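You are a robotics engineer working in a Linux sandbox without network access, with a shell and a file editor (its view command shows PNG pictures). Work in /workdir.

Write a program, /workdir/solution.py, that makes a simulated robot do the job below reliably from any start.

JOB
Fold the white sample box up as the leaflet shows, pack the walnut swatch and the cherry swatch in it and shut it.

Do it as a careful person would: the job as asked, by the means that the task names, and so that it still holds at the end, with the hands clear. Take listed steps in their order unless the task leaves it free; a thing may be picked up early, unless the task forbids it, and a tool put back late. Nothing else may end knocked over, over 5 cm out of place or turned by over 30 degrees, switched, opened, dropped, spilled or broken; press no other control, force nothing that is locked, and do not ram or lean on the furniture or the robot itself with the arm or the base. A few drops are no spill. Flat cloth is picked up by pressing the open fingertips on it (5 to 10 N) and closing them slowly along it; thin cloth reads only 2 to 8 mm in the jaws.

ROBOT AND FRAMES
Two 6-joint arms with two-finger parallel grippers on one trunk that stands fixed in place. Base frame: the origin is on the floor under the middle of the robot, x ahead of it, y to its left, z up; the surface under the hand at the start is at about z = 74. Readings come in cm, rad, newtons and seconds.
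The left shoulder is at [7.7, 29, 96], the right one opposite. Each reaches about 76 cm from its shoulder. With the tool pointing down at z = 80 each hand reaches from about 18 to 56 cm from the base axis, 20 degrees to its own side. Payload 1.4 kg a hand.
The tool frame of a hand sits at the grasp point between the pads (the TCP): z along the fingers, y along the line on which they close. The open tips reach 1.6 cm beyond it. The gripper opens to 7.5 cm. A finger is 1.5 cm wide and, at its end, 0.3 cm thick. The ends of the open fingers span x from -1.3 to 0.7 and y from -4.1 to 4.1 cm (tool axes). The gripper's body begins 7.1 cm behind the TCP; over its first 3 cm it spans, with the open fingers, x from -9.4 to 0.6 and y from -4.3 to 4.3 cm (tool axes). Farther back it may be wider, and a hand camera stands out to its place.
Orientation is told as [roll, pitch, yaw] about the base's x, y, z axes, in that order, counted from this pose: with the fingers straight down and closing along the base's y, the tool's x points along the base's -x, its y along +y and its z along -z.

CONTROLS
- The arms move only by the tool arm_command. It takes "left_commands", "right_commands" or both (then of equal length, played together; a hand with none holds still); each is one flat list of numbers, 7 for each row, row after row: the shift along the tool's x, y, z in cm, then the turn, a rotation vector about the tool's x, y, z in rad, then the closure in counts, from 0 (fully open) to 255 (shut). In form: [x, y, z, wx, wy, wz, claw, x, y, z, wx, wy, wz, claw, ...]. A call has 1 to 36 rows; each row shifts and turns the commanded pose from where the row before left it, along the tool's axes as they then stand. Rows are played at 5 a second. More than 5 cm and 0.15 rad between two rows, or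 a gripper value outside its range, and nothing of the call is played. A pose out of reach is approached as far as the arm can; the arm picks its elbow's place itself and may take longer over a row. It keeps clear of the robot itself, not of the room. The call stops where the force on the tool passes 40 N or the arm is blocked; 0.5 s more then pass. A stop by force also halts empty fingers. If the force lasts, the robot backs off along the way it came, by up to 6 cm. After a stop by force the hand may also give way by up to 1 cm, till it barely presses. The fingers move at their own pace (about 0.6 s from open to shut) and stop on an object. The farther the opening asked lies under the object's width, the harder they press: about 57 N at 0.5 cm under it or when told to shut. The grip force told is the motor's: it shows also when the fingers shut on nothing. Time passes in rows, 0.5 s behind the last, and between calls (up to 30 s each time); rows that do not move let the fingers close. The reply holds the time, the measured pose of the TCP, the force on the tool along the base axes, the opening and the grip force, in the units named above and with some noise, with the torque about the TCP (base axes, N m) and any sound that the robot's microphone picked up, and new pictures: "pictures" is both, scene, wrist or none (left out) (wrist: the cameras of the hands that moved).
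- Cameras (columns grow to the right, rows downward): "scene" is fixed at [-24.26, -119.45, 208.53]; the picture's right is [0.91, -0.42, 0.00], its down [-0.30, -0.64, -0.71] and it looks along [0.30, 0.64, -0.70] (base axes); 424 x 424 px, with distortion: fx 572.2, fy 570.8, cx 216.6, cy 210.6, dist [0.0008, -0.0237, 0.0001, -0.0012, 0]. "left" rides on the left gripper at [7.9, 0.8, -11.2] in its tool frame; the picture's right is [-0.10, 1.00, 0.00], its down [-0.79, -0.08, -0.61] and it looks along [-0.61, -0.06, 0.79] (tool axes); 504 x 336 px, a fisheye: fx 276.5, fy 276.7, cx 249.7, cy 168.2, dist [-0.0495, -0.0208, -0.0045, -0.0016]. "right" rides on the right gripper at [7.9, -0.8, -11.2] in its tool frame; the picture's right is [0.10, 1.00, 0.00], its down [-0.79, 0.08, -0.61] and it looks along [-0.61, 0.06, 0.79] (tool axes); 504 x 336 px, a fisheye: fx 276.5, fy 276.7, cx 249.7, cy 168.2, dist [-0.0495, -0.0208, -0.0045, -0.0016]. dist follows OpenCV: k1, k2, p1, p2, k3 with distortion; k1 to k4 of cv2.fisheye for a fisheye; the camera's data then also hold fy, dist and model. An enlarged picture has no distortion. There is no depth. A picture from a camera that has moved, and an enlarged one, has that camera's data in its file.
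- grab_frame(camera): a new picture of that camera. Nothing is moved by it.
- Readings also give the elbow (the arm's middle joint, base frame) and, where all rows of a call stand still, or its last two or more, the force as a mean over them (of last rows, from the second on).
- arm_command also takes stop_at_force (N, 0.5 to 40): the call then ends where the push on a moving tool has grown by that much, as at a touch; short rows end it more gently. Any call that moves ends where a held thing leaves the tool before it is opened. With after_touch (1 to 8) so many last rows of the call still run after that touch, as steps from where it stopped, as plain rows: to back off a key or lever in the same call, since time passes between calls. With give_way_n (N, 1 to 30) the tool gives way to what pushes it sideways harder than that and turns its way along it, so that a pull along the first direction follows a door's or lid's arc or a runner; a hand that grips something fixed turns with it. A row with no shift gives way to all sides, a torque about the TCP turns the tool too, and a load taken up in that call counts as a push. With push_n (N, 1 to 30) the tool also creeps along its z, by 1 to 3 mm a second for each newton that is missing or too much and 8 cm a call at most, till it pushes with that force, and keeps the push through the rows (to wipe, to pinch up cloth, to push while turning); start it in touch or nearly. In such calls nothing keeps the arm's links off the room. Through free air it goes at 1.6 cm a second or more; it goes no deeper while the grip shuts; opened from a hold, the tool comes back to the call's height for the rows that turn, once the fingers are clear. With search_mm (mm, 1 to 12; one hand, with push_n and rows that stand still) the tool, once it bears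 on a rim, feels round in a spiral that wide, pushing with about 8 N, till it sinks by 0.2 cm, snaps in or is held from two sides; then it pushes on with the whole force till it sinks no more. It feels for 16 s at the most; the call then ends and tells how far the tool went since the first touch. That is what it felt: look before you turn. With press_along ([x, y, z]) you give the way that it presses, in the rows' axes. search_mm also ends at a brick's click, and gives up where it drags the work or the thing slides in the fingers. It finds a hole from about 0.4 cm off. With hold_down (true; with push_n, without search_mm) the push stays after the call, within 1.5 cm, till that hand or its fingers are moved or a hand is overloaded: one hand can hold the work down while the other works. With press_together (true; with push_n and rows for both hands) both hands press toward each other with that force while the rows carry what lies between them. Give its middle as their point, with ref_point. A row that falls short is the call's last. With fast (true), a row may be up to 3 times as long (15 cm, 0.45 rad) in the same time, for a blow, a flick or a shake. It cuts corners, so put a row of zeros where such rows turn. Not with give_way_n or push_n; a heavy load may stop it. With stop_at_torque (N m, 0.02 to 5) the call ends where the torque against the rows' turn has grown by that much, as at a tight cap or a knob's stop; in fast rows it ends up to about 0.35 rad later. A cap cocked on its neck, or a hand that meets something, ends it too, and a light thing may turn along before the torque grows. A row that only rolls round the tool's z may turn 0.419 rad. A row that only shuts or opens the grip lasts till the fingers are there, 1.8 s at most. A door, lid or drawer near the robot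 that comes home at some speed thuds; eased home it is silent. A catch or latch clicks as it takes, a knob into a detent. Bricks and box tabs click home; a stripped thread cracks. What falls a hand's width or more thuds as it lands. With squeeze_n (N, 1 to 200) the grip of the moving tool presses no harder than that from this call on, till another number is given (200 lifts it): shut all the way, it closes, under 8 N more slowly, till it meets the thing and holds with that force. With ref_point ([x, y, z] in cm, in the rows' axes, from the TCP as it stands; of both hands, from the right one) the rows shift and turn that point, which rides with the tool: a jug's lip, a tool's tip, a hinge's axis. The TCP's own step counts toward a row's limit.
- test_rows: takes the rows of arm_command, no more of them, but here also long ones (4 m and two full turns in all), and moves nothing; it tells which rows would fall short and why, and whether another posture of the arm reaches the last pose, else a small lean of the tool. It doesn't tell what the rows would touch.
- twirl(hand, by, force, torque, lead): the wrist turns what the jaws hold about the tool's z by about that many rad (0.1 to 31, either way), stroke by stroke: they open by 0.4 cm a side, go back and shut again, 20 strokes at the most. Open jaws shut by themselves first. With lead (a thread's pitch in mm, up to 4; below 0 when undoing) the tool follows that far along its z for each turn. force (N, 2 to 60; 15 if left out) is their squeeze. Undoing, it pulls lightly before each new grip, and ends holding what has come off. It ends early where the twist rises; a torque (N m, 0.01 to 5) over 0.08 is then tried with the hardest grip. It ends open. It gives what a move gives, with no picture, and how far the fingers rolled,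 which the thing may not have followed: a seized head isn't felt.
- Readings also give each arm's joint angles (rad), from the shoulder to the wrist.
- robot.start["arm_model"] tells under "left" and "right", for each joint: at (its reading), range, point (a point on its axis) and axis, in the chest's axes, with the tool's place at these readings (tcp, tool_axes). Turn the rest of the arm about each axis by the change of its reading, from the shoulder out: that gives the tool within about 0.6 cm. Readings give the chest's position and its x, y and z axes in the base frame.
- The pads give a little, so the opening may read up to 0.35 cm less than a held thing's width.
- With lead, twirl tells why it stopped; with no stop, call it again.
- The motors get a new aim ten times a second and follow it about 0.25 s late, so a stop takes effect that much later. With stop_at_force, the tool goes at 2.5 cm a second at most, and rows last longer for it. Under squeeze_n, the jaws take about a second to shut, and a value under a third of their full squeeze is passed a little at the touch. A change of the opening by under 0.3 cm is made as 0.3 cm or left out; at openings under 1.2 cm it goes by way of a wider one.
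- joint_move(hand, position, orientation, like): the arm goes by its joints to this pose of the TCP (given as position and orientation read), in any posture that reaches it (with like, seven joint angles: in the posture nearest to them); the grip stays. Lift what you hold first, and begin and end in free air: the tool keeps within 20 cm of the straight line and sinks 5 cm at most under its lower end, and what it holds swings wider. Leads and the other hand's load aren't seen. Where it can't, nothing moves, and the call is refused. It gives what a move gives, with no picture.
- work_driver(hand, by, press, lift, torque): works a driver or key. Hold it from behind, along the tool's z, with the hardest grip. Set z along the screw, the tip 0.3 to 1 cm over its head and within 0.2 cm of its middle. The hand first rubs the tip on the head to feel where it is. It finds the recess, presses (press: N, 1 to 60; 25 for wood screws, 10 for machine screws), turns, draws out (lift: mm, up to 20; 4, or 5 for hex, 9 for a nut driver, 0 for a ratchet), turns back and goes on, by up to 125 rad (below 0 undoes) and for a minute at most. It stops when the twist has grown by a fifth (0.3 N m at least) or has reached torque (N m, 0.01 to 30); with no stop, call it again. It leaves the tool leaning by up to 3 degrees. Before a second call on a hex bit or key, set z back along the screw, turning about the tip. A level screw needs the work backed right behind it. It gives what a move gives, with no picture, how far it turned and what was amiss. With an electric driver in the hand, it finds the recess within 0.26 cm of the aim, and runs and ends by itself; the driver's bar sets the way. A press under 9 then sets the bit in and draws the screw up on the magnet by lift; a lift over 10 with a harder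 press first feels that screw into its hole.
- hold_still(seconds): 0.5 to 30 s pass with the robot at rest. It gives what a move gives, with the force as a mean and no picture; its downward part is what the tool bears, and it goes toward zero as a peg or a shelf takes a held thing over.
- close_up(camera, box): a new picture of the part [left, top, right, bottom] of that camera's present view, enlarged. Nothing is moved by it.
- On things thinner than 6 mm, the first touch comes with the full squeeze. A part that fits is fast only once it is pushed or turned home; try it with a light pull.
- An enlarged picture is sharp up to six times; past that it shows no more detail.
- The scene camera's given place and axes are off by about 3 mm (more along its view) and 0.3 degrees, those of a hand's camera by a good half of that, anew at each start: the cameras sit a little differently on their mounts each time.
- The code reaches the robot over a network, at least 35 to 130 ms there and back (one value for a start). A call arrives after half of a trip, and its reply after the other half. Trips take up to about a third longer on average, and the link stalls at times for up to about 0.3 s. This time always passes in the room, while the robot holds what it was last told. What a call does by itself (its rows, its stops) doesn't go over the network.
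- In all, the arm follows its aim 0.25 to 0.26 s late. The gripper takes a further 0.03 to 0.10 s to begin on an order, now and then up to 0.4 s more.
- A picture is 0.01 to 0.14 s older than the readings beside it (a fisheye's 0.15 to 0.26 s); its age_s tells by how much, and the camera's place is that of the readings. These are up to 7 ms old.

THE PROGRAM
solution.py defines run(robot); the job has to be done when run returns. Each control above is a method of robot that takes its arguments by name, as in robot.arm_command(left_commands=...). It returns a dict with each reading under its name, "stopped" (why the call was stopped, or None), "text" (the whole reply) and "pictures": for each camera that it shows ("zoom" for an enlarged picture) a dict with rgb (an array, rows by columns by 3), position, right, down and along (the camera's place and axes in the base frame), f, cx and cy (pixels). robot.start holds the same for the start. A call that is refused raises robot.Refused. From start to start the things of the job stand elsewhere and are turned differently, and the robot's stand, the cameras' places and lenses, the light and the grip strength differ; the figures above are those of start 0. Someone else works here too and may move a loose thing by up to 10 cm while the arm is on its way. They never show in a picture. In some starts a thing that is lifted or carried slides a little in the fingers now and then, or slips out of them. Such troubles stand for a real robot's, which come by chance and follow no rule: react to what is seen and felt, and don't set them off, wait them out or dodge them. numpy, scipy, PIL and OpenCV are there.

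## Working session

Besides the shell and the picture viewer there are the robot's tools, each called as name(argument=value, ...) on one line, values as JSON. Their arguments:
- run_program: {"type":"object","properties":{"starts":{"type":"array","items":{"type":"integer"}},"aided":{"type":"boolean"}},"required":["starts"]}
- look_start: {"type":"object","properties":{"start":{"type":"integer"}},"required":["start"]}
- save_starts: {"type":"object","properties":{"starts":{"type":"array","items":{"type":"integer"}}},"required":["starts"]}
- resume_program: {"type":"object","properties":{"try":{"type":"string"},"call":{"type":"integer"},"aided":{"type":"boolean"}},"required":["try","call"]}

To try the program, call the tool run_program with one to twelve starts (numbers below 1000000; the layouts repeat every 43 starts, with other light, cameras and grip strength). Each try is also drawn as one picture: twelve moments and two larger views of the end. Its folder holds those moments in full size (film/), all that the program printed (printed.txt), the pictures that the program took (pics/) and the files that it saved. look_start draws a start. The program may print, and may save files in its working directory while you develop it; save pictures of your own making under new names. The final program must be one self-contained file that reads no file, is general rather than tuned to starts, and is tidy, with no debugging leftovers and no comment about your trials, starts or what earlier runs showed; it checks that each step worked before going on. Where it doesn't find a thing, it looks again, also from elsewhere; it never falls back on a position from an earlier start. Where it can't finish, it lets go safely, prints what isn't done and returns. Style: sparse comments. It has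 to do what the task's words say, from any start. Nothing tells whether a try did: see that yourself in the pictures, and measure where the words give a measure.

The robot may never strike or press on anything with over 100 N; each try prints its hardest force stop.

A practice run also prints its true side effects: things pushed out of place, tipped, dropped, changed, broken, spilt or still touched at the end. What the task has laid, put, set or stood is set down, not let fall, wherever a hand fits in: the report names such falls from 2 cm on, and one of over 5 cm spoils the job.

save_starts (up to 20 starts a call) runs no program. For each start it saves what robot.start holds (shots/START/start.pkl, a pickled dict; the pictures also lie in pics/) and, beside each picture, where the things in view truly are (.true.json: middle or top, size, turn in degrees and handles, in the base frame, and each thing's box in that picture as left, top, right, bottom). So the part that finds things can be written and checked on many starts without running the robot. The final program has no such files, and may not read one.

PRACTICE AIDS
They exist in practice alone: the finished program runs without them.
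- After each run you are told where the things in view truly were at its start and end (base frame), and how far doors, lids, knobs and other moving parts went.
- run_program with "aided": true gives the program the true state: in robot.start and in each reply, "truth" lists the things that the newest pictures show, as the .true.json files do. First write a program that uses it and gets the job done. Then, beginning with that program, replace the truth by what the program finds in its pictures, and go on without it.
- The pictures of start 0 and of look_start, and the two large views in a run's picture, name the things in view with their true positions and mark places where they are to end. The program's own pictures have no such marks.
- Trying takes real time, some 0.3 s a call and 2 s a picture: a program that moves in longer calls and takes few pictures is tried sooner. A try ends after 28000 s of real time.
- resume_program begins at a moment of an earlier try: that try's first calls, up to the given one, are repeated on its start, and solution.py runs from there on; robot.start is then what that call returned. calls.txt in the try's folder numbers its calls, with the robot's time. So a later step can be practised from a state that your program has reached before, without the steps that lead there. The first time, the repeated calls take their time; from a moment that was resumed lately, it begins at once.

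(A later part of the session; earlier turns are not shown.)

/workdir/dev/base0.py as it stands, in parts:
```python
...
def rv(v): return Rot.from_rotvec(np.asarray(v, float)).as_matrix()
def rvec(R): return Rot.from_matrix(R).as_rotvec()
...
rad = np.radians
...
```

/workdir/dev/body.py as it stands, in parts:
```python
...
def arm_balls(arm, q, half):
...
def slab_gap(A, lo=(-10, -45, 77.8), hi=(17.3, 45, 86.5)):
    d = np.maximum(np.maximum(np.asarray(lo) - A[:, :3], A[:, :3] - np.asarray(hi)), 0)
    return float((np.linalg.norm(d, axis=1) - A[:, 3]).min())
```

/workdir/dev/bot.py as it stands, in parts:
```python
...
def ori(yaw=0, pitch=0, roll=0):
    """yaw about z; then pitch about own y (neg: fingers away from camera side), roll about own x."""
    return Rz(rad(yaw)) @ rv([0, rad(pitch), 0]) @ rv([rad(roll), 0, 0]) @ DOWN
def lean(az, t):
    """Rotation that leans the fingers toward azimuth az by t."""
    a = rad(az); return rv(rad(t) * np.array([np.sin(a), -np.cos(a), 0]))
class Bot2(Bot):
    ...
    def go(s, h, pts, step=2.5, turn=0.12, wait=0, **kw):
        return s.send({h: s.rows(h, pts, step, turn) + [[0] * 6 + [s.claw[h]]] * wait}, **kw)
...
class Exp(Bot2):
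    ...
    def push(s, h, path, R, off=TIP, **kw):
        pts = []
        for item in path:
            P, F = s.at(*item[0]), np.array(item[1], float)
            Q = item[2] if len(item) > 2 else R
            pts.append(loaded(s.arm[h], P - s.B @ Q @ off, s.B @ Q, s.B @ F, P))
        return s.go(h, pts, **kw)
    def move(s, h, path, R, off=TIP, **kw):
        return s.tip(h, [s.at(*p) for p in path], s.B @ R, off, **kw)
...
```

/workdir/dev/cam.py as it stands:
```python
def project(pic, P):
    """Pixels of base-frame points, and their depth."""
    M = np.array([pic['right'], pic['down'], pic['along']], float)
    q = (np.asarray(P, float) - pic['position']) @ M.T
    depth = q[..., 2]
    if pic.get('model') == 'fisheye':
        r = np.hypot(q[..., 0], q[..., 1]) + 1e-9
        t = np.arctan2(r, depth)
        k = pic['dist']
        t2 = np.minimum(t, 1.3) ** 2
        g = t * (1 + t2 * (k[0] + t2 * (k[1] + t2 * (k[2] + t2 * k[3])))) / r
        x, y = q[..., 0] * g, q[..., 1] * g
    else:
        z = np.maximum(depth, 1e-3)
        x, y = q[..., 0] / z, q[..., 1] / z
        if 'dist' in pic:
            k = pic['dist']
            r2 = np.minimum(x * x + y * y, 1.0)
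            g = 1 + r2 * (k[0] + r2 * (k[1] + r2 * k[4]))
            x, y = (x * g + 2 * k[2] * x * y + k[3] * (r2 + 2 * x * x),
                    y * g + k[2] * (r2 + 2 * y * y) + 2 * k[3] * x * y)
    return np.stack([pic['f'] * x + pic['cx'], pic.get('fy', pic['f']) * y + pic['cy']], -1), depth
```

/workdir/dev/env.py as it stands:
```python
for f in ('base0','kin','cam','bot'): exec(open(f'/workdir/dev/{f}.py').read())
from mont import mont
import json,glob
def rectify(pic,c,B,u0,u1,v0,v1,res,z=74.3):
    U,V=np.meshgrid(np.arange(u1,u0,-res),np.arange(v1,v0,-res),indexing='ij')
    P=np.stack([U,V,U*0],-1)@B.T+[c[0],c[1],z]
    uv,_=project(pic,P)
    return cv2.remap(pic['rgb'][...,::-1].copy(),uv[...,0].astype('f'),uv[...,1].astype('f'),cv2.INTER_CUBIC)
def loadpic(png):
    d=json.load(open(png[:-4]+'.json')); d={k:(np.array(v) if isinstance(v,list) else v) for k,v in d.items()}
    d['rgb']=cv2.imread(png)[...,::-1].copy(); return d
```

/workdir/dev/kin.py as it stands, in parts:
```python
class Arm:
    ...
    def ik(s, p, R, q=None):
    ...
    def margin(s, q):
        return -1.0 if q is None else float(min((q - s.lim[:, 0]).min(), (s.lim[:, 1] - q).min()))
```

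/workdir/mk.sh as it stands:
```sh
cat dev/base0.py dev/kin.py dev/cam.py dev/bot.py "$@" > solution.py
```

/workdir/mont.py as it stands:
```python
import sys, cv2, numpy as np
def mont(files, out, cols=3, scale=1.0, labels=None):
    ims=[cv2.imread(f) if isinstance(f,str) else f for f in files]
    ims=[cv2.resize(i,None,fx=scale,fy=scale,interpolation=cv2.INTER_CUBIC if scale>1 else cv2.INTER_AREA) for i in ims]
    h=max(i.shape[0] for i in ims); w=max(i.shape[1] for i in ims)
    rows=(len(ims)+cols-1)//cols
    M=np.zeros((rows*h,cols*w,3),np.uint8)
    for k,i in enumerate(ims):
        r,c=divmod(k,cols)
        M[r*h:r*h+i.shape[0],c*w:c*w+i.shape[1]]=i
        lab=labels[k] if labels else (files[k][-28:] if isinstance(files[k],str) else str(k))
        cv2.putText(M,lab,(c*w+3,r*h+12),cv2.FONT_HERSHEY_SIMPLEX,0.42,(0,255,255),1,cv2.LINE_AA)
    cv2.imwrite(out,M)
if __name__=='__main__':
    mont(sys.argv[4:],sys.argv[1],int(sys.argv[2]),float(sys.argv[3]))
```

```bash
cd /workdir && ls runs/012_start11/pics runs/013_start11/pics; cat dev/e8.py; cat runs/013_start11/printed.txt | cut -c1-220 | tail -30
```

```text
runs/012_start11/pics:
000_left.json
000_left.png
000_right.json
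000_right.png
000_scene.json
000_scene.png
004_right.json
004_right.png
004_scene.json
004_scene.png
009_zoom.json
009_zoom.png
018_zoom.json
018_zoom.png

runs/013_start11/pics:
000_left.json
000_left.png
000_right.json
000_right.png
000_scene.json
000_scene.png
def run(robot):
    import re
    b = Bot2(robot); rng = np.random.default_rng(1); data = []
    for claw, pl, Rl in [(0, [40, 10, 84], ori(0, -15)), (255, [38, 5, 84], ori(-90, -20)), (0, [36, 5, 84], ori(-80, -10)), (255, [36, 8, 84], lean(-90, 30) @ ori(0))]:
        b.claw = {'left': claw, 'right': claw}
        b.go('right', [([35, -30, 92], ori(0))], wait=3)
        b.go('left', [(pl, Rl)], wait=3)
        n = 0
        while n < 70:
            R = lean(rng.uniform(-30, 150), rng.uniform(0, 45)) @ ori(rng.uniform(-70, 140))
            az = rad(rng.uniform(20, 160)); d = np.array([np.cos(az), np.sin(az), 0])
            end = np.array(pl) + rng.uniform(-5, 5, 3) + [0, 0, rng.uniform(-3, 5)]
            p0 = end - 24 * d
            q = b.arm['right'].ik(p0, R); q1 = b.arm['right'].ik(end - 6 * d, R, q)
            if min(b.arm['right'].margin(q), b.arm['right'].margin(q1)) < 0.05: continue
            p, Q = b.cmd['right']
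            rows = [[*(Q.T @ (p0 - p)), *rvec(Q.T @ R), claw]] + [[*(R.T @ d * 0.7), 0, 0, 0, claw]] * 35
            t = robot.test_rows(right_commands=[float(x) for r in rows for x in r])['text']
            m = re.search(r'\(row (\d+): (.*?);(.*?);', t); n += 1
            if m: data.append((claw, b.q('left'), b.cmd['left'], p0, d, R, int(m.group(1)), m.group(2), m.group(3)))
    # platform
    b.go('left', [([30, 50, 96], ori(0))])
    for claw in (0, 255):
        b.claw['right'] = claw; b.go('right', [b.cmd['right']], wait=3)
        n = 0
        while n < 70:
            R = lean(rng.uniform(-90, 150), rng.uniform(0, 50)) @ ori(rng.uniform(-70, 140))
            d = np.array([-1., 0, 0]); p0 = np.array([36, rng.uniform(-25, 10), rng.uniform(72, 84)])
            q = b.arm['right'].ik(p0, R)
            if b.arm['right'].margin(q) < 0.05: continue
            p, Q = b.cmd['right']
            rows = [[*(Q.T @ (p0 - p)), *rvec(Q.T @ R), claw]] + [[*(R.T @ d * 0.7), 0, 0, 0, claw]] * 35
            t = robot.test_rows(right_commands=[float(x) for r in rows for x in r])['text']
            m = re.search(r'\(row (\d+): (.*?);(.*?);', t); n += 1
            if m: data.append((claw, b.q('left'), b.cmd['left'], p0, d, R, int(m.group(1)), m.group(2), m.group(3)))
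    pickle.dump(data, open('log.pkl', 'wb'))
```

```bash
cd /workdir && python3 mont.py view/a.png 3 1 runs/012_start11/pics/009_zoom.png runs/012_start11/pics/018_zoom.png runs/012_start11/pics/004_right.png; cat runs/012_start11/printed.txt | cut -c1-260 | tail -32
```

```text
 l [ 2.8  5.4 -0.2] F [-4  0 27]  (41.9, 12.7, -3.0, 0)
pre r [-11.8 -12.6   0.4] F [-1 -6  2]  (41.9, 12.7, -3.0, 0)
up r [-12.1 -11.3   3.8] F [-1 -6  2] LFE=35 (41.9, 12.8, -3.0, 0)
back r [-12.2 -17.3   2.8] F [1 2 0] LFE=12 (41.9, 12.8, -3.0, 0)
   !! right hand out of reach, approached as far as the arm can: row 19 (row 19: the arm would meet the other arm; short by 2.2 cm and 0.0 rad)
   !! right hand out of reach, approached as far as the arm can: row 16 (row 16: the arm would meet the other arm; short by 0.4 cm and 0.017 rad)
pre r [-14.5  -4.    0.5] F [-6  2  4] LFE=12 (41.9, 12.8, -3.0, 0)
   !! right hand out of reach, approached as far as the arm can: row 1 (row 1: the arm would meet the other arm; short by 2.5 cm and 0.087 rad)
up r [-14.5  -4.    0.5] F [-7  1  5] LFE=12 (41.9, 12.8, -3.0, 0)
   !! right hand out of reach, approached as far as the arm can: row 1 (row 1: the arm would meet the other arm; short by 1.2 cm and 0.017 rad)
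back r [-14.5  -4.    0.5] F [-5  1  4] LFE=12 (41.9, 12.8, -3.0, 0)
```

View /workdir/view/a.png

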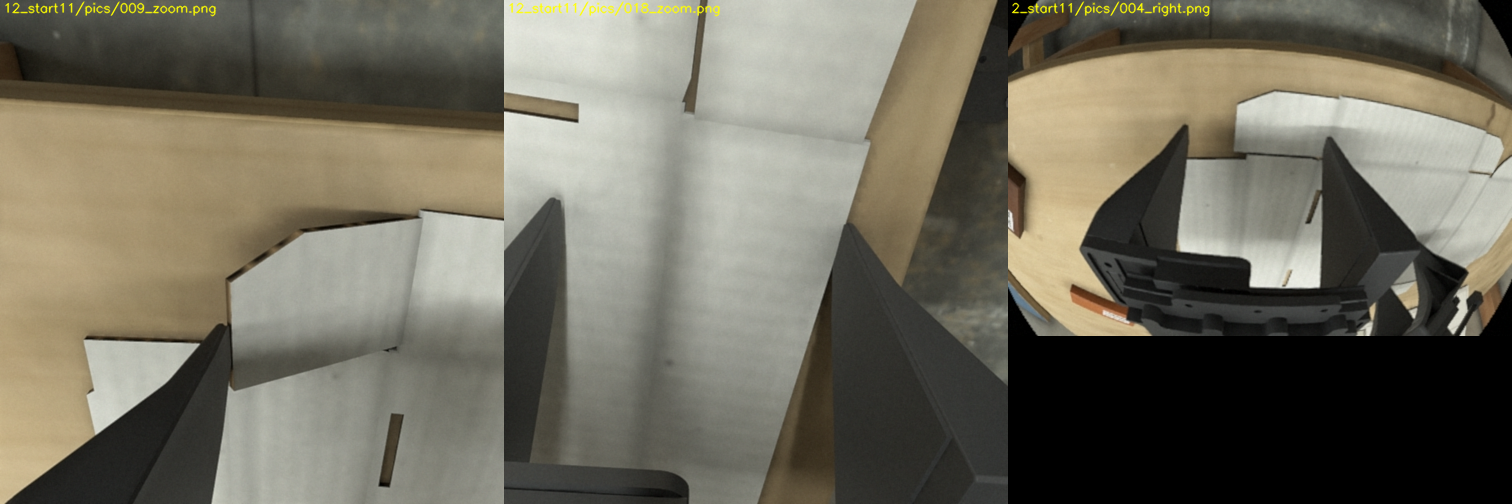

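```bash
cd /workdir && cat > dev/box.py <<'E'
CARD = 0.3


def _both(half):
    return half + [(-u, v) for u, v in half[::-1]]


def _blank():
    """name: parent, a point of the crease, the way the panel lies from it, its convex outlines."""
    b = {'base': (None, (0, 0), (1, 0), [_both([(9.65, -8.16), (9.65, 8.17)])]),
         'front': ('base', (0, -8.16), (0, -1), [_both([(9.85, -12.86), (9.85, -8.16)])]),
         'top': ('front', (0, -12.86), (0, -1), [_both([(9.45, -13.54), (9.45, -12.86)])]),
         'inner': ('top', (0, -13.54), (0, -1), [_both([(9.25, -17.88), (9.45, -13.54)])] + [
             [(s * 3.9, -18.18), (s * 7.0, -18.18), (s * 7.2, -17.88), (s * 3.7, -17.88)] for s in (1, -1)]),
         'back': ('base', (0, 8.17), (0, 1), [_both([(9.65, 8.17), (9.65, 12.87)])]),
         'lid': ('back', (0, 12.87), (0, 1), [_both([(9.2, 12.87), (9.2, 28.13)])]),
         'tuck': ('lid', (0, 28.13), (0, 1), [_both([(8.7, 28.13), (7.5, 32.0)])])}
    for s in (1, -1):
        for name, parent, at, way, shape in (
                ('side', 'base', (9.65, 0), (s, 0), [(9.65, -7.82), (14.37, -7.82), (14.37, 7.82), (9.65, 7.82)]),
                ('fore', 'side', (0, -7.82), (0, -1), [(9.97, -7.82), (9.97, -13.64), (13.22, -13.64), (14.22, -11.6), (14.22, -7.82)]),
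                ('aft', 'side', (0, 7.82), (0, 1), [(9.97, 7.82), (14.22, 7.82), (14.22, 11.1), (13.22, 13.14), (9.97, 13.14)]),
                ('wing', 'lid', (9.2, 0), (s, 0), [(9.2, 13.45), (9.95, 13.65), (10.75, 14.1), (11.55, 14.95), (12.3, 16.1),
                                                   (13.0, 17.7), (13.0, 26.0), (9.2, 27.45)])):
            b[name, s] = (('side', s) if parent == 'side' else parent, (s * at[0], at[1]), way, [[(s * u, v) for u, v in shape]])
    return b


BLANK = _blank()
NAMES = list(BLANK)
SLOTS = [[(s * 3.5, -7.48), (s * 7.15, -7.48), (s * 7.15, -7.03), (s * 3.5, -7.03)] for s in (1, -1)]


def sides_of(shape):
    """Start, direction, length and outward normal of each side of a convex outline."""
    a = np.array(shape, float)
    d = np.roll(a, -1, 0) - a
    n = np.linalg.norm(d, axis=1)
    d /= n[:, None]
    out = d[:, ::-1] * [1, -1]
    return a, d, n, out * np.sign(out[0] @ (a[0] - a.mean(0)))


PIECES = [(i, *sides_of(shape)) for i, k in enumerate(NAMES) for shape in BLANK[k][3]]


def _outline(step=0.4):
    rows = []
    for i, *edges in PIECES + [(0, *sides_of(s)[:3], -sides_of(s)[3]) for s in SLOTS]:
        for a, d, n, out in zip(*edges):
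            k = max(1, int(n / step))
            for t in (np.arange(k) + 0.5) / k * n:
                p = a + t * d
                joined = any(np.all(np.sum((p + 0.05 * out - A) * O, 1) < 0.02) for _, A, _, _, O in PIECES)
                rows.append([i, *p, *out, joined and abs(p[1] + 7.25) > 0.3 or joined and abs(p[0]) > 8])
    r = np.array(rows)
    return r[:, 0].astype(int), np.c_[r[:, 1:3], np.full(len(r), CARD / 2)], np.c_[r[:, 3:5], np.zeros(len(r))], r[:, 5] > 0


EDGE_PANEL, EDGE_POINT, EDGE_OUT, EDGE_JOINED = _outline()
BELOW = np.eye(len(NAMES), dtype=bool)
for _i, _k in list(enumerate(NAMES))[:0:-1]:
    BELOW[NAMES.index(BLANK[_k][0])] |= BELOW[_i]


def panels(B, c, fold):
    """Rotation and shift that take each panel from the flat blank to its place."""
    R, t = np.empty((len(NAMES), 3, 3)), np.empty((len(NAMES), 3))
    R[0], t[0] = B, c
    for i, k in enumerate(NAMES[1:], 1):
        parent, at, way, _ = BLANK[k]
        j, at = NAMES.index(parent), np.array([*at, CARD / 2])
        R[i] = R[j] @ rv(rad(fold.get(k, 0.0)) * np.array([way[1], -way[0], 0]))
        t[i] = t[j] + (R[j] - R[i]) @ at
    return R, t


def hits(R, t, eye, P):
    """Per panel piece, the share of the way from eye to each point at which the ray meets it."""
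    out = np.full((len(PIECES), len(P)), np.inf)
    for n, (i, a, _, _, o) in enumerate(PIECES):
        e, d = (eye - t[i]) @ R[i], (P - eye) @ R[i]
        for z in (0, CARD):
            s = (z - e[2]) / np.where(np.abs(d[:, 2]) < 1e-9, 1e-9, d[:, 2])
            inside = ((e[:2] + s[:, None] * d[:, :2]) @ o.T < np.sum(a * o, 1)).all(1) & (s > 0)
            out[n] = np.where(inside, np.minimum(out[n], s), out[n])
    return out


def seen_edges(pic, R, t):
    """Edge samples that this camera sees: index, side of the card, and whether what lies beyond is darker."""
    eye, Ri = np.asarray(pic['position']), R[EDGE_PANEL]
    P = np.einsum('nij,nj->ni', Ri, EDGE_POINT) + t[EDGE_PANEL]
    out, up = np.einsum('nij,nj->ni', Ri, EDGE_OUT), Ri[:, :, 2]
    ray = (eye - P) / np.linalg.norm(eye - P, axis=1)[:, None]
    facing = np.sum(ray * up, 1)
    P = P + np.sign(facing)[:, None] * up * CARD / 2
    reach = 1 - 0.1 / np.linalg.norm(eye - P, axis=1)
    free = hits(R, t, eye, P - 0.1 * out).min(0) > reach
    beyond = hits(R, t, eye, P + 0.25 * out).min(0)
    rim = (np.sum(ray * out, 1) > 0.25) & ~EDGE_JOINED
    keep = free & (np.abs(facing) > 0.12) & (np.isinf(beyond) | rim & (beyond > reach))
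    idx = np.flatnonzero(keep)
    return idx, np.sign(facing[idx])
E
cat > dev/e9.py <<'E'
def run(robot):
    b = Exp(robot); rng = np.random.default_rng(2); data = []
    park = {'left': ([25, 45, 100], ori(0)), 'right': ([28, -45, 100], ori(0))}
    def snap(h, tag):
        rep = robot.close_up(camera=h, box=[20, 0, 484, 335])
        data.append((h, tag, {k: v for k, v in b.last.items() if k not in ('pictures', 'text')}, b.cmd[h], rep['pictures']['zoom']))
    for h, o in (('left', 'right'), ('right', 'left')):
        b.go(o, [(b.cmd[o][0] * [1, 1, 0] + [0, 0, 100], b.cmd[o][1]), park[o]], step=4)
        n = 0; sg = 1 if h == 'right' else -1
        while n < 20:
            R = lean(rng.uniform(-100, 100) + 30 * sg, rng.uniform(0, 40)) @ ori(sg * rng.uniform(-60, 130))
            p = b.at(rng.uniform(-13, 8), rng.uniform(-17, 17), rng.uniform(8, 20))
            ok = True; q = b.q(h); p0, R0 = b.cmd[h]
            for f in np.linspace(0, 1, 9)[1:]:
                q = b.arm[h].ik(p0 + f * (p - p0), R0 @ rv(f * rvec(R0.T @ R)), q)
                if b.arm[h].margin(q) < 0.08: ok = False; break
                A = arm_balls(b.arm[h], q, 3.75)
                if slab_gap(A) < 1.5 or (A[:, 2] - A[:, 3]).min() < 77 or (A[:, 0] + A[:, 3]).max() > 62: ok = False; break
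            if not ok: continue
            b.go(h, [(p, R)], step=4, turn=0.14, wait=2); snap(h, 'free'); n += 1
        for R, P in ((ori(0), (0, -3)), (ori(sg * 80), (0, -3))):
            b.move(h, [(*P, 10)], R); b.move(h, [(*P, 1.5)], R, wait=2); snap(h, 'near')
            for F in ((0, 0, -8), (0, 0, -25), (8, 0, -25), (-8, 0, -25), (0, 8, -25), (0, -8, -25), (0, 0, -25)):
                b.push(h, [((*P, 0.3), F)], R, step=1, wait=2); snap(h, F)
            b.move(h, [(*P, 10)], R)
    pickle.dump(data, open('log.pkl', 'wb'))
E
echo 'cat dev/base0.py dev/kin.py dev/cam.py dev/bot.py dev/body.py dev/box.py "$@" > solution.py' > mk.sh
sed -i "s/('base0','kin','cam','bot')/('base0','kin','cam','bot','body','box')/" dev/env.py
sh mk.sh dev/e9.py && python3 - <<'E'
exec(open('dev/env.py').read())
print(len(EDGE_POINT), EDGE_JOINED.sum(), NAMES)
E
```

```text
1497 966 ['base', 'front', 'top', 'inner', 'back', 'lid', 'tuck', ('side', 1), ('fore', 1), ('aft', 1), ('wing', 1), ('side', -1), ('fore', -1), ('aft', -1), ('wing', -1)]
```

run_program(starts=[11], aided=true)

```text
start 11: the program crashed; ended at 142 s after 121 calls; force stops 0; side effects: none; picture: runs/014_start11/film.png
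truly, at the start (base frame, cm): white sample box middle [41.9, 12.7, 74.1], turned -3.0 degrees; walnut swatch middle [37.3, -25.7, 74.8], turned -38.0 degrees; white sample box inside top [41.9, 12.9, 74.3], turned -3.0 degrees; cherry swatch middle [58.8, -20.7, 74.8], turned 63.0 degrees; white sample box left side middle [29.9, 13.2, 74.1], turned to 0.0 degrees (shut 90.0, open 0.0); white sample box left front ear middle [29.5, 2.5, 74.1], turned to -0.0 degrees (shut 90.0, open 0.0); white sample box left back ear middle [30.4, 23.7, 74.1], turned to 0.0 degrees (shut 90.0, open 0.0); white sample box front wall middle [41.5, 2.2, 74.1], turned to -0.0 degrees (shut 90.0, open 0.0); white sample box back wall middle [42.4, 23.2, 74.1], turned to -0.0 degrees (shut 90.0, open 0.0); white sample box wall top middle [41.3, -0.5, 74.1], turned to -0.0 degrees (shut 90.0, open 0.0); white sample box inner wall middle [41.2, -3.2, 74.1], turned to 0.0 degrees (shut 90.0, open 0.0); white sample box left lid wing middle [31.9, 34.0, 74.1], turned to 0.0 degrees (shut 90.0, open 0.0); white sample box right side middle [53.9, 12.1, 74.1], turned to 0.0 degrees (shut 90.0, open 0.0); white sample box lid middle [42.8, 33.2, 74.1], turned to 0.0 degrees (shut 90.0, open 0.0); white sample box right front ear middle [53.4, 1.4, 74.1], turned to -0.0 degrees (shut 90.0, open 0.0); white sample box right back ear middle [54.4, 22.6, 74.1], turned to 0.0 degrees (shut 90.0, open 0.0)
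truly, at the end (base frame, cm): white sample box middle [41.9, 12.9, 74.1], turned -3.0 degrees; walnut swatch middle [37.3, -25.7, 74.8], turned -38.0 degrees; white sample box inside top [41.9, 13.0, 74.3], turned -3.0 degrees; cherry swatch middle [58.8, -20.7, 74.8], turned 63.0 degrees; white sample box wall top middle [41.2, -0.3, 74.2], turned to -0.0 degrees (shut 90.0, open 0.0); white sample box inner wall middle [41.1, -3.0, 74.2], turned to -0.0 degrees (shut 90.0, open 0.0); white sample box front wall middle [41.4, 2.4, 74.2], turned to 0.0 degrees (shut 90.0, open 0.0); white sample box right front ear middle [53.3, 1.5, 74.2], turned to 0.1 degrees (shut 90.0, open 0.0); white sample box left front ear middle [29.4, 2.8, 74.2], turned to 0.1 degrees (shut 90.0, open 0.0); white sample box right side middle [53.9, 12.3, 74.2], turned to 0.3 degrees (shut 90.0, open 0.0); white sample box left side middle [29.9, 13.5, 74.2], turned to 0.0 degrees (shut 90.0, open 0.0); white sample box back wall middle [42.4, 23.4, 74.1], turned to -0.0 degrees (shut 90.0, open 0.0); white sample box right back ear middle [54.4, 22.7, 74.2], turned to 0.3 degrees (shut 90.0, open 0.0); white sample box left back ear middle [30.5, 24.0, 74.2], turned to 0.0 degrees (shut 90.0, open 0.0); white sample box lid middle [43.0, 33.4, 74.1], turned to 0.0 degrees (shut 90.0, open 0.0); white sample box right lid wing middle [54.0, 33.1, 74.2], turned to 0.0 degrees (shut 90.0, open 0.0)
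truly, parts that move: white sample box left side turns from 90 (shut) to 0 (open) degrees: 0 at the start, 0 to 0 on the way, 0 at the end; white sample box left front ear turns from 90 (shut) to 0 (open) degrees: -0 at the start, -0 to 0.1 on the way, 0.1 at the end; white sample box left back ear turns from 90 (shut) to 0 (open) degrees: 0 at the start, 0 to 0 on the way, 0 at the end; white sample box front wall turns from 90 (shut) to 0 (open) degrees: -0 at the start, -0 to -0 on the way, 0 at the end; white sample box back wall turns from 90 (shut) to 0 (open) degrees: -0 at the start, -0 to -0 on the way, -0 at the end; white sample box wall top turns from 90 (shut) to 0 (open) degrees: -0 at the start, -0 to -0 on the way, -0 at the end; white sample box inner wall turns from 90 (shut) to 0 (open) degrees: 0 at the start, 0 to 0 on the way, -0 at the end; white sample box left lid wing turns from 90 (shut) to 0 (open) degrees: 0 at the start, 0 to 0 on the way, 0 at the end
et the other arm; short by 1.3 cm and 0.14 rad)
   !! right hand out of reach, approached as far as the arm can: row 1 (row 1: the arm would meet the other arm; short by 0.8 cm and 0.14 rad)
   !! right hand out of reach, approached as far as the arm can: row 1 (row 1: the arm would meet the other arm; short by 0.4 cm and 0.122 rad)
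   !! right hand out of reach, approached as far as the arm can: row 1 (row 1: the arm would meet the other arm; short by 0.6 cm and 0.122 rad)
   !! right hand out of reach, approached as far as the arm can: row 1 (row 1: the arm would meet the other arm; short by 0.3 cm and 0.14 rad)
   !! right hand out of reach, approached as far as the arm can: row 1 (row 1: the arm would meet the other arm; short by 0.6 cm and 0.14 rad)
   !! right hand out of reach, approached as far as the arm can: row 1 (row 1: the arm would meet the other arm; short by 0.8 cm and 0.14 rad)
   !! right hand out of reach, approached as far as the arm can: row 1 (row 1: the arm would meet the other arm; short by 0.4 cm and 0.14 rad)
   !! right hand out of reach, approached as far as the arm can: row 1 (row 1: the arm would meet the other arm; short by 1.0 cm and 0.14 rad)
   !! right hand out of reach, approached as far as the arm can: row 3 (row 3: the arm would meet the other arm; short by 3.2 cm and 0.105 rad)
   !! right hand out of reach, approached as far as the arm can: row 1 (row 1: the arm would meet the other arm; short by 1.3 cm and 0.105 rad)
   !! right hand out of reach, approached as far as the arm can: row 1 (row 1: the arm would meet the other arm; short by 2.0 cm and 0.105 rad)
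Traceback (most recent call last):
  File "solution.py", line 355, in run
    b.push(h, [((*P, 0.3), F)], R, step=1, wait=2); snap(h, F)
    ~~~~~~^^^^^^^^^^^^^^^^^^^^^^^^^^^^^^^^^^^^^^^^
  File "solution.py", line 190, in push
    pts.append(loaded(s.arm[h], P - s.B @ Q @ off, s.B @ Q, s.B @ F, P))
               ~~~~~~^^^^^^^^^^^^^^^^^^^^^^^^^^^^^^^^^^^^^^^^^^^^^^^^^^
  File "solution.py", line 163, in loaded
    _, _, pts, axes = arm.fk(q)
                      ~~~~~~^^^
  File "solution.py", line 64, in fk
    for i, d in enumerate(q - s.at):
                          ~~^~~~~~
TypeError: unsupported operand type(s) for -: 'NoneType' and 'float'
```

```bash
cd /workdir && cut -c1-200 runs/014_start11/printed.txt | head -8; wc -l runs/014_start11/printed.txt; ls runs/014_start11 runs/014_start11/pics | head -20; sed -n 1,12p runs/014_start11/calls.txt | cut -c1-200
```

```text
   !! left hand out of reach, approached as far as the arm can: row 4 (row 4: joint 4 at its end (1 is at the shoulder); short by 3.2 cm and 0.0 rad)
   !! right hand out of reach, approached as far as the arm can: row 11 (row 11: the arm would meet the other arm; short by 0.8 cm and 0.0 rad)
   !! right hand out of reach, approached as far as the arm can: row 3 (row 3: the arm would meet the other arm; short by 3.4 cm and 0.105 rad)
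   !! right hand out of reach, approached as far as the arm can: row 1 (row 1: the arm would meet the other arm; short by 0.6 cm and 0.122 rad)
   !! right hand out of reach, approached as far as the arm can: row 1 (row 1: the arm would meet the other arm; short by 1.8 cm and 0.105 rad)
   !! right hand out of reach, approached as far as the arm can: row 1 (row 1: the arm would meet the other arm; short by 0.4 cm and 0.07 rad)
   !! right hand out of reach, approached as far as the arm can: row 1 (row 1: the arm would meet the other arm; short by 1.8 cm and 0.105 rad)
   !! right hand out of reach, approached as far as the arm can: row 1 (row 1: the arm would meet the other arm; short by 0.7 cm and 0.122 rad)
38 runs/014_start11/printed.txt
runs/014_start11:
calls.txt
film
film.png
pics
printed.txt
solution.py

runs/014_start11/pics:
000_left.json
000_left.png
000_right.json
000_right.png
000_scene.json
000_scene.png
004_zoom.json
004_zoom.png
006_zoom.json
006_zoom.png
009_zoom.json
1 1.6 s arm_command
2 5.0 s arm_command
3 5.2 s close_up
4 8.8 s arm_command
5 8.9 s close_up
6 11.0 s arm_command
7 11.1 s close_up
8 12.9 s arm_command
9 13.1 s close_up
10 15.7 s arm_command
11 15.8 s close_up
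12 17.9 s arm_command
```

View /workdir/runs/014_start11/film.png

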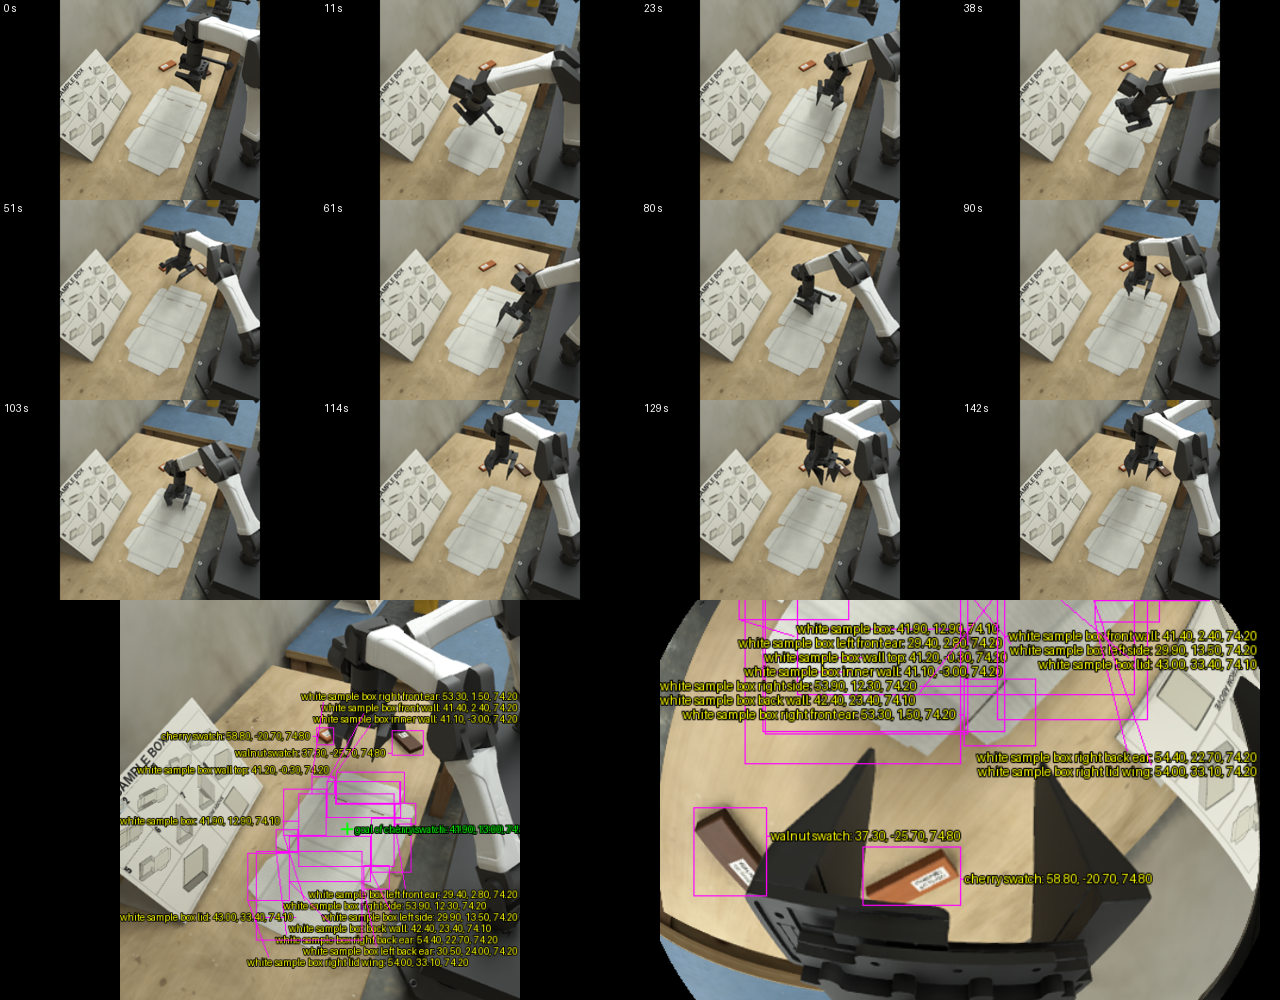

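```bash
cd /workdir && python3 - <<'E'
s=open('dev/e9.py').read()
s=s.replace("park = {'left': ([25, 45, 100], ori(0)), 'right': ([28, -45, 100], ori(0))}","park = {'left': ([28, 48, 93], ori(0)), 'right': ([28, -48, 93], ori(0))}")
s=s.replace("[0, 0, 100]","[0, 0, 90]")
s=s.replace("b.cmd[h], rep['pictures']['zoom']))","b.cmd[h], rep['pictures']['zoom']))\n        if len(data) % 36 == 0: pickle.dump(data, open('log.pkl', 'wb'))")
open('dev/e9.py','w').write(s)
E
sh mk.sh dev/e9.py
```

```text
(no output)
```

run_program(starts=[11,8], aided=true)

```text
start 11: the program crashed; ended at 175 s after 121 calls; force stops 0; side effects: none; picture: runs/015_start11/film.png
truly, at the start (base frame, cm): white sample box middle [41.9, 12.7, 74.1], turned -3.0 degrees; walnut swatch middle [37.3, -25.7, 74.8], turned -38.0 degrees; white sample box inside top [41.9, 12.9, 74.3], turned -3.0 degrees; cherry swatch middle [58.8, -20.7, 74.8], turned 63.0 degrees; white sample box left side middle [29.9, 13.2, 74.1], turned to 0.0 degrees (shut 90.0, open 0.0); white sample box left front ear middle [29.5, 2.5, 74.1], turned to -0.0 degrees (shut 90.0, open 0.0); white sample box left back ear middle [30.4, 23.7, 74.1], turned to 0.0 degrees (shut 90.0, open 0.0); white sample box front wall middle [41.5, 2.2, 74.1], turned to -0.0 degrees (shut 90.0, open 0.0); white sample box back wall middle [42.4, 23.2, 74.1], turned to -0.0 degrees (shut 90.0, open 0.0); white sample box wall top middle [41.3, -0.5, 74.1], turned to -0.0 degrees (shut 90.0, open 0.0); white sample box inner wall middle [41.2, -3.2, 74.1], turned to 0.0 degrees (shut 90.0, open 0.0); white sample box left lid wing middle [31.9, 34.0, 74.1], turned to 0.0 degrees (shut 90.0, open 0.0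); white sample box right side middle [53.9, 12.1, 74.1], turned to 0.0 degrees (shut 90.0, open 0.0); white sample box lid middle [42.8, 33.2, 74.1], turned to 0.0 degrees (shut 90.0, open 0.0); white sample box right front ear middle [53.4, 1.4, 74.1], turned to -0.0 degrees (shut 90.0, open 0.0); white sample box right back ear middle [54.4, 22.6, 74.1], turned to 0.0 degrees (shut 90.0, open 0.0)
truly, at the end (base frame, cm): white sample box middle [42.0, 12.7, 74.1], turned -3.0 degrees; walnut swatch middle [37.3, -25.7, 74.8], turned -38.0 degrees; white sample box inside top [42.0, 12.9, 74.3], turned -3.0 degrees; cherry swatch middle [58.8, -20.7, 74.8], turned 63.0 degrees; white sample box front wall middle [41.5, 2.2, 74.2], turned to 0.1 degrees (shut 90.0, open 0.0); white sample box wall top middle [41.3, -0.5, 74.2], turned to -0.0 degrees (shut 90.0, open 0.0); white sample box inner wall middle [41.2, -3.1, 74.2], turned to -0.0 degrees (shut 90.0, open 0.0); white sample box right front ear middle [53.4, 1.4, 74.2], turned to 0.1 degrees (shut 90.0, open 0.0); white sample box right side middle [54.0, 12.2, 74.2], turned to 0.2 degrees (shut 90.0, open 0.0); white sample box left front ear middle [29.5, 2.6, 74.2], turned to 0.1 degrees (shut 90.0, open 0.0); white sample box left side middle [30.0, 13.3, 74.2], turned to 0.1 degrees (shut 90.0, open 0.0); white sample box back wall middle [42.5, 23.2, 74.2], turned to 0.0 degrees (shut 90.0, open 0.0); white sample box left lid wing middle [32.0, 34.1, 74.2], turned to -0.0 degrees (shut 90.0, open 0.0); white sample box right back ear middle [54.5, 22.6, 74.2], turned to 0.1 degrees (shut 90.0, open 0.0); white sample box lid flap middle [43.4, 42.8, 74.1], turned to 0.0 degrees (shut 90.0, open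 0.0); white sample box left back ear middle [30.5, 23.8, 74.2], turned to 0.0 degrees (shut 90.0, open 0.0)
truly, parts that move: white sample box left side turns from 90 (shut) to 0 (open) degrees: 0 at the start, 0 to 0.1 on the way, 0.1 at the end; white sample box left front ear turns from 90 (shut) to 0 (open) degrees: -0 at the start, -0 to 0.1 on the way, 0.1 at the end; white sample box left back ear turns from 90 (shut) to 0 (open) degrees: 0 at the start, 0 to 0 on the way, 0 at the end; white sample box front wall turns from 90 (shut) to 0 (open) degrees: -0 at the start, -0 to 0.1 on the way, 0.1 at the end; white sample box back wall turns from 90 (shut) to 0 (open) degrees: -0 at the start, -0 to 0.2 on the way, 0 at the end; white sample box wall top turns from 90 (shut) to 0 (open) degrees: -0 at the start, -0 to -0 on the way, -0 at the end; white sample box inner wall turns from 90 (shut) to 0 (open) degrees: 0 at the start, 0 to 0 on the way, -0 at the end; white sample box left lid wing turns from 90 (shut) to 0 (open) degrees: 0 at the start, 0 to 0 on the way, -0 at the end
   !! right hand out of reach, approached as far as the arm can: row 7 (row 7: joint 4 at its end (1 is at the shoulder); short by 1.0 cm and 0.087 rad)
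   !! right hand out of reach, approached as far as the arm can: row 1 (row 1: the arm can't take that pose from this posture; short by 1.2 cm and 0.035 rad)
Traceback (most recent call last):
  File "solution.py", line 356, in run
    b.push(h, [((*P, 0.3), F)], R, step=1, wait=2); snap(h, F)
    ~~~~~~^^^^^^^^^^^^^^^^^^^^^^^^^^^^^^^^^^^^^^^^
  File "solution.py", line 190, in push
    pts.append(loaded(s.arm[h], P - s.B @ Q @ off, s.B @ Q, s.B @ F, P))
               ~~~~~~^^^^^^^^^^^^^^^^^^^^^^^^^^^^^^^^^^^^^^^^^^^^^^^^^^
  File "solution.py", line 163, in loaded
    _, _, pts, axes = arm.fk(q)
                      ~~~~~~^^^
  File "solution.py", line 64, in fk
    for i, d in enumerate(q - s.at):
                          ~~^~~~~~
TypeError: unsupported operand type(s) for -: 'NoneType' and 'float'

start 8: the program ran to its end; ended at 150 s after 154 calls; force stops 0; side effects: none; picture: runs/015_start8/film.png
truly, at the start (base frame, cm): white sample box middle [37.5, -1.7, 74.1], turned -7.0 degrees; walnut swatch middle [33.0, -30.0, 74.8], turned -140.0 degrees; white sample box inside top [37.5, -1.5, 74.3], turned -7.0 degrees; cherry swatch middle [59.9, -26.9, 74.8], turned 103.0 degrees; white sample box lid flap middle [40.9, 28.2, 74.1], turned to 0.0 degrees (shut 90.0, open 0.0); white sample box inner wall middle [35.6, -17.4, 74.1], turned to 0.0 degrees (shut 90.0, open 0.0); white sample box wall top middle [35.9, -14.8, 74.1], turned to -0.0 degrees (shut 90.0, open 0.0); white sample box front wall middle [36.3, -12.1, 74.1], turned to -0.0 degrees (shut 90.0, open 0.0); white sample box left lid wing middle [28.9, 20.3, 74.1], turned to 0.0 degrees (shut 90.0, open 0.0); white sample box left front ear middle [24.3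, -11.0, 74.1], turned to -0.0 degrees (shut 90.0, open 0.0); white sample box lid middle [39.8, 18.7, 74.1], turned to 0.0 degrees (shut 90.0, open 0.0); white sample box right front ear middle [48.2, -13.7, 74.1], turned to -0.0 degrees (shut 90.0, open 0.0); white sample box left side middle [25.5, -0.3, 74.1], turned to 0.0 degrees (shut 90.0, open 0.0); white sample box left back ear middle [26.8, 10.1, 74.1], turned to 0.0 degrees (shut 90.0, open 0.0); white sample box right lid wing middle [50.8, 17.7, 74.1], turned to 0.0 degrees (shut 90.0, open 0.0); white sample box right side middle [49.4, -3.1, 74.1], turned to 0.0 degrees (shut 90.0, open 0.0)
truly, at the end (base frame, cm): white sample box middle [37.4, -1.5, 74.2], turned -7.0 degrees; walnut swatch middle [33.0, -30.0, 74.8], turned -140.0 degrees; white sample box inside top [37.4, -1.4, 74.3], turned -7.0 degrees; cherry swatch middle [59.9, -26.9, 74.8], turned 103.0 degrees; white sample box inner wall middle [35.5, -17.3, 74.2], turned to -0.0 degrees (shut 90.0, open 0.0); white sample box wall top middle [35.8, -14.7, 74.2], turned to -0.0 degrees (shut 90.0, open 0.0); white sample box front wall middle [36.1, -12.0, 74.2], turned to 0.0 degrees (shut 90.0, open 0.0); white sample box right front ear middle [48.0, -13.6, 74.2], turned to 0.0 degrees (shut 90.0, open 0.0); white sample box right side middle [49.3, -2.9, 74.2], turned to 0.0 degrees (shut 90.0, open 0.0); white sample box left side middle [25.4, -0.1, 74.2], turned to 0.0 degrees (shut 90.0, open 0.0); white sample box back wall middle [38.6, 8.9, 74.2], turned to -0.0 degrees (shut 90.0, open 0.0); white sample box left front ear middle [24.2, -10.8, 74.2], turned to 0.0 degrees (shut 90.0, open 0.0); white sample box right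 back ear middle [50.5, 7.4, 74.2], turned to 0.0 degrees (shut 90.0, open 0.0); white sample box left back ear middle [26.7, 10.3, 74.2], turned to 0.0 degrees (shut 90.0, open 0.0); white sample box lid middle [39.8, 18.8, 74.1], turned to 0.0 degrees (shut 90.0, open 0.0); white sample box right lid wing middle [50.7, 17.9, 74.2], turned to 0.0 degrees (shut 90.0, open 0.0)
truly, parts that move: white sample box lid flap turns from 90 (shut) to 0 (open) degrees: 0 at the start, 0 to 0 on the way, 0 at the end; white sample box inner wall turns from 90 (shut) to 0 (open) degrees: 0 at the start, 0 to 0 on the way, -0 at the end; white sample box wall top turns from 90 (shut) to 0 (open) degrees: -0 at the start, -0 to -0 on the way, -0 at the end; white sample box front wall turns from 90 (shut) to 0 (open) degrees: -0 at the start, -0 to -0 on the way, 0 at the end; white sample box left lid wing turns from 90 (shut) to 0 (open) degrees: 0 at the start, 0 to 0 on the way, 0 at the end; white sample box left front ear turns from 90 (shut) to 0 (open) degrees: -0 at the start, -0 to -0 on the way, 0 at the end; white sample box lid turns from 90 (shut) to 0 (open) degrees: 0 at the start, 0 to 0 on the way, 0 at the end; white sample box right front ear turns from 90 (shut) to 0 (open) degrees: -0 at the start, -0 to -0 on the way, 0 at the end
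ld meet the other arm; short by 1.0 cm and 0.035 rad)
   !! right hand out of reach, approached as far as the arm can: row 1 (row 1: the arm would meet the other arm; short by 1.0 cm and 0.035 rad)
   !! right hand out of reach, approached as far as the arm can: row 1 (row 1: the arm would meet the other arm; short by 1.0 cm and 0.017 rad)
   !! right hand out of reach, approached as far as the arm can: row 1 (row 1: the arm would meet the other arm; short by 0.9 cm and 0.035 rad)
   !! right hand out of reach, approached as far as the arm can: row 1 (row 1: the arm would meet the other arm; short by 1.0 cm and 0.017 rad)
   !! right hand out of reach, approached as far as the arm can: row 1 (row 1: the arm would meet the other arm; short by 1.0 cm and 0.035 rad)
   !! right hand out of reach, approached as far as the arm can: row 1 (row 1: the arm would meet the other arm; short by 0.9 cm and 0.035 rad)
   !! right hand out of reach, approached as far as the arm can: row 1 (row 1: the arm would meet the other arm; short by 2.3 cm and 0.087 rad)
   !! right hand out of reach, approached as far as the arm can: row 1 (row 1: the arm would meet the other arm; short by 0.8 cm and 0.122 rad)
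   !! right hand out of reach, approached as far as the arm can: row 1 (row 1: the arm would meet the other arm; short by 1.1 cm and 0.122 rad)
   !! right hand out of reach, approached as far as the arm can: row 1 (row 1: the arm would meet the other arm; short by 1.0 cm and 0.087 rad)
   !! right hand out of reach, approached as far as the arm can: row 1 (row 1: the arm would meet the other arm; short by 1.1 cm and 0.087 rad)
   !! right hand out of reach, approached as far as the arm can: row 1 (row 1: the arm would meet the other arm; short by 1.0 cm and 0.087 rad)
   !! right hand out of reach, approached as far as the arm can: row 1 (row 1: the arm would meet the other arm; short by 0.9 cm and 0.07 rad)
   !! right hand out of reach, approached as far as the arm can: row 1 (row 1: the arm would meet the other arm; short by 1.0 cm and 0.07 rad)
   !! right hand out of reach, approached as far as the arm can: row 1 (row 1: the arm would meet the other arm; short by 1.0 cm and 0.087 rad)
   !! right hand out of reach, approached as far as the arm can: row 1 (row 1: the arm would meet the other arm; short by 1.0 cm and 0.087 rad)
   !! right hand out of reach, approached as far as the arm can: row 1 (row 1: the arm would meet the other arm; short by 0.9 cm and 0.122 rad)
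```

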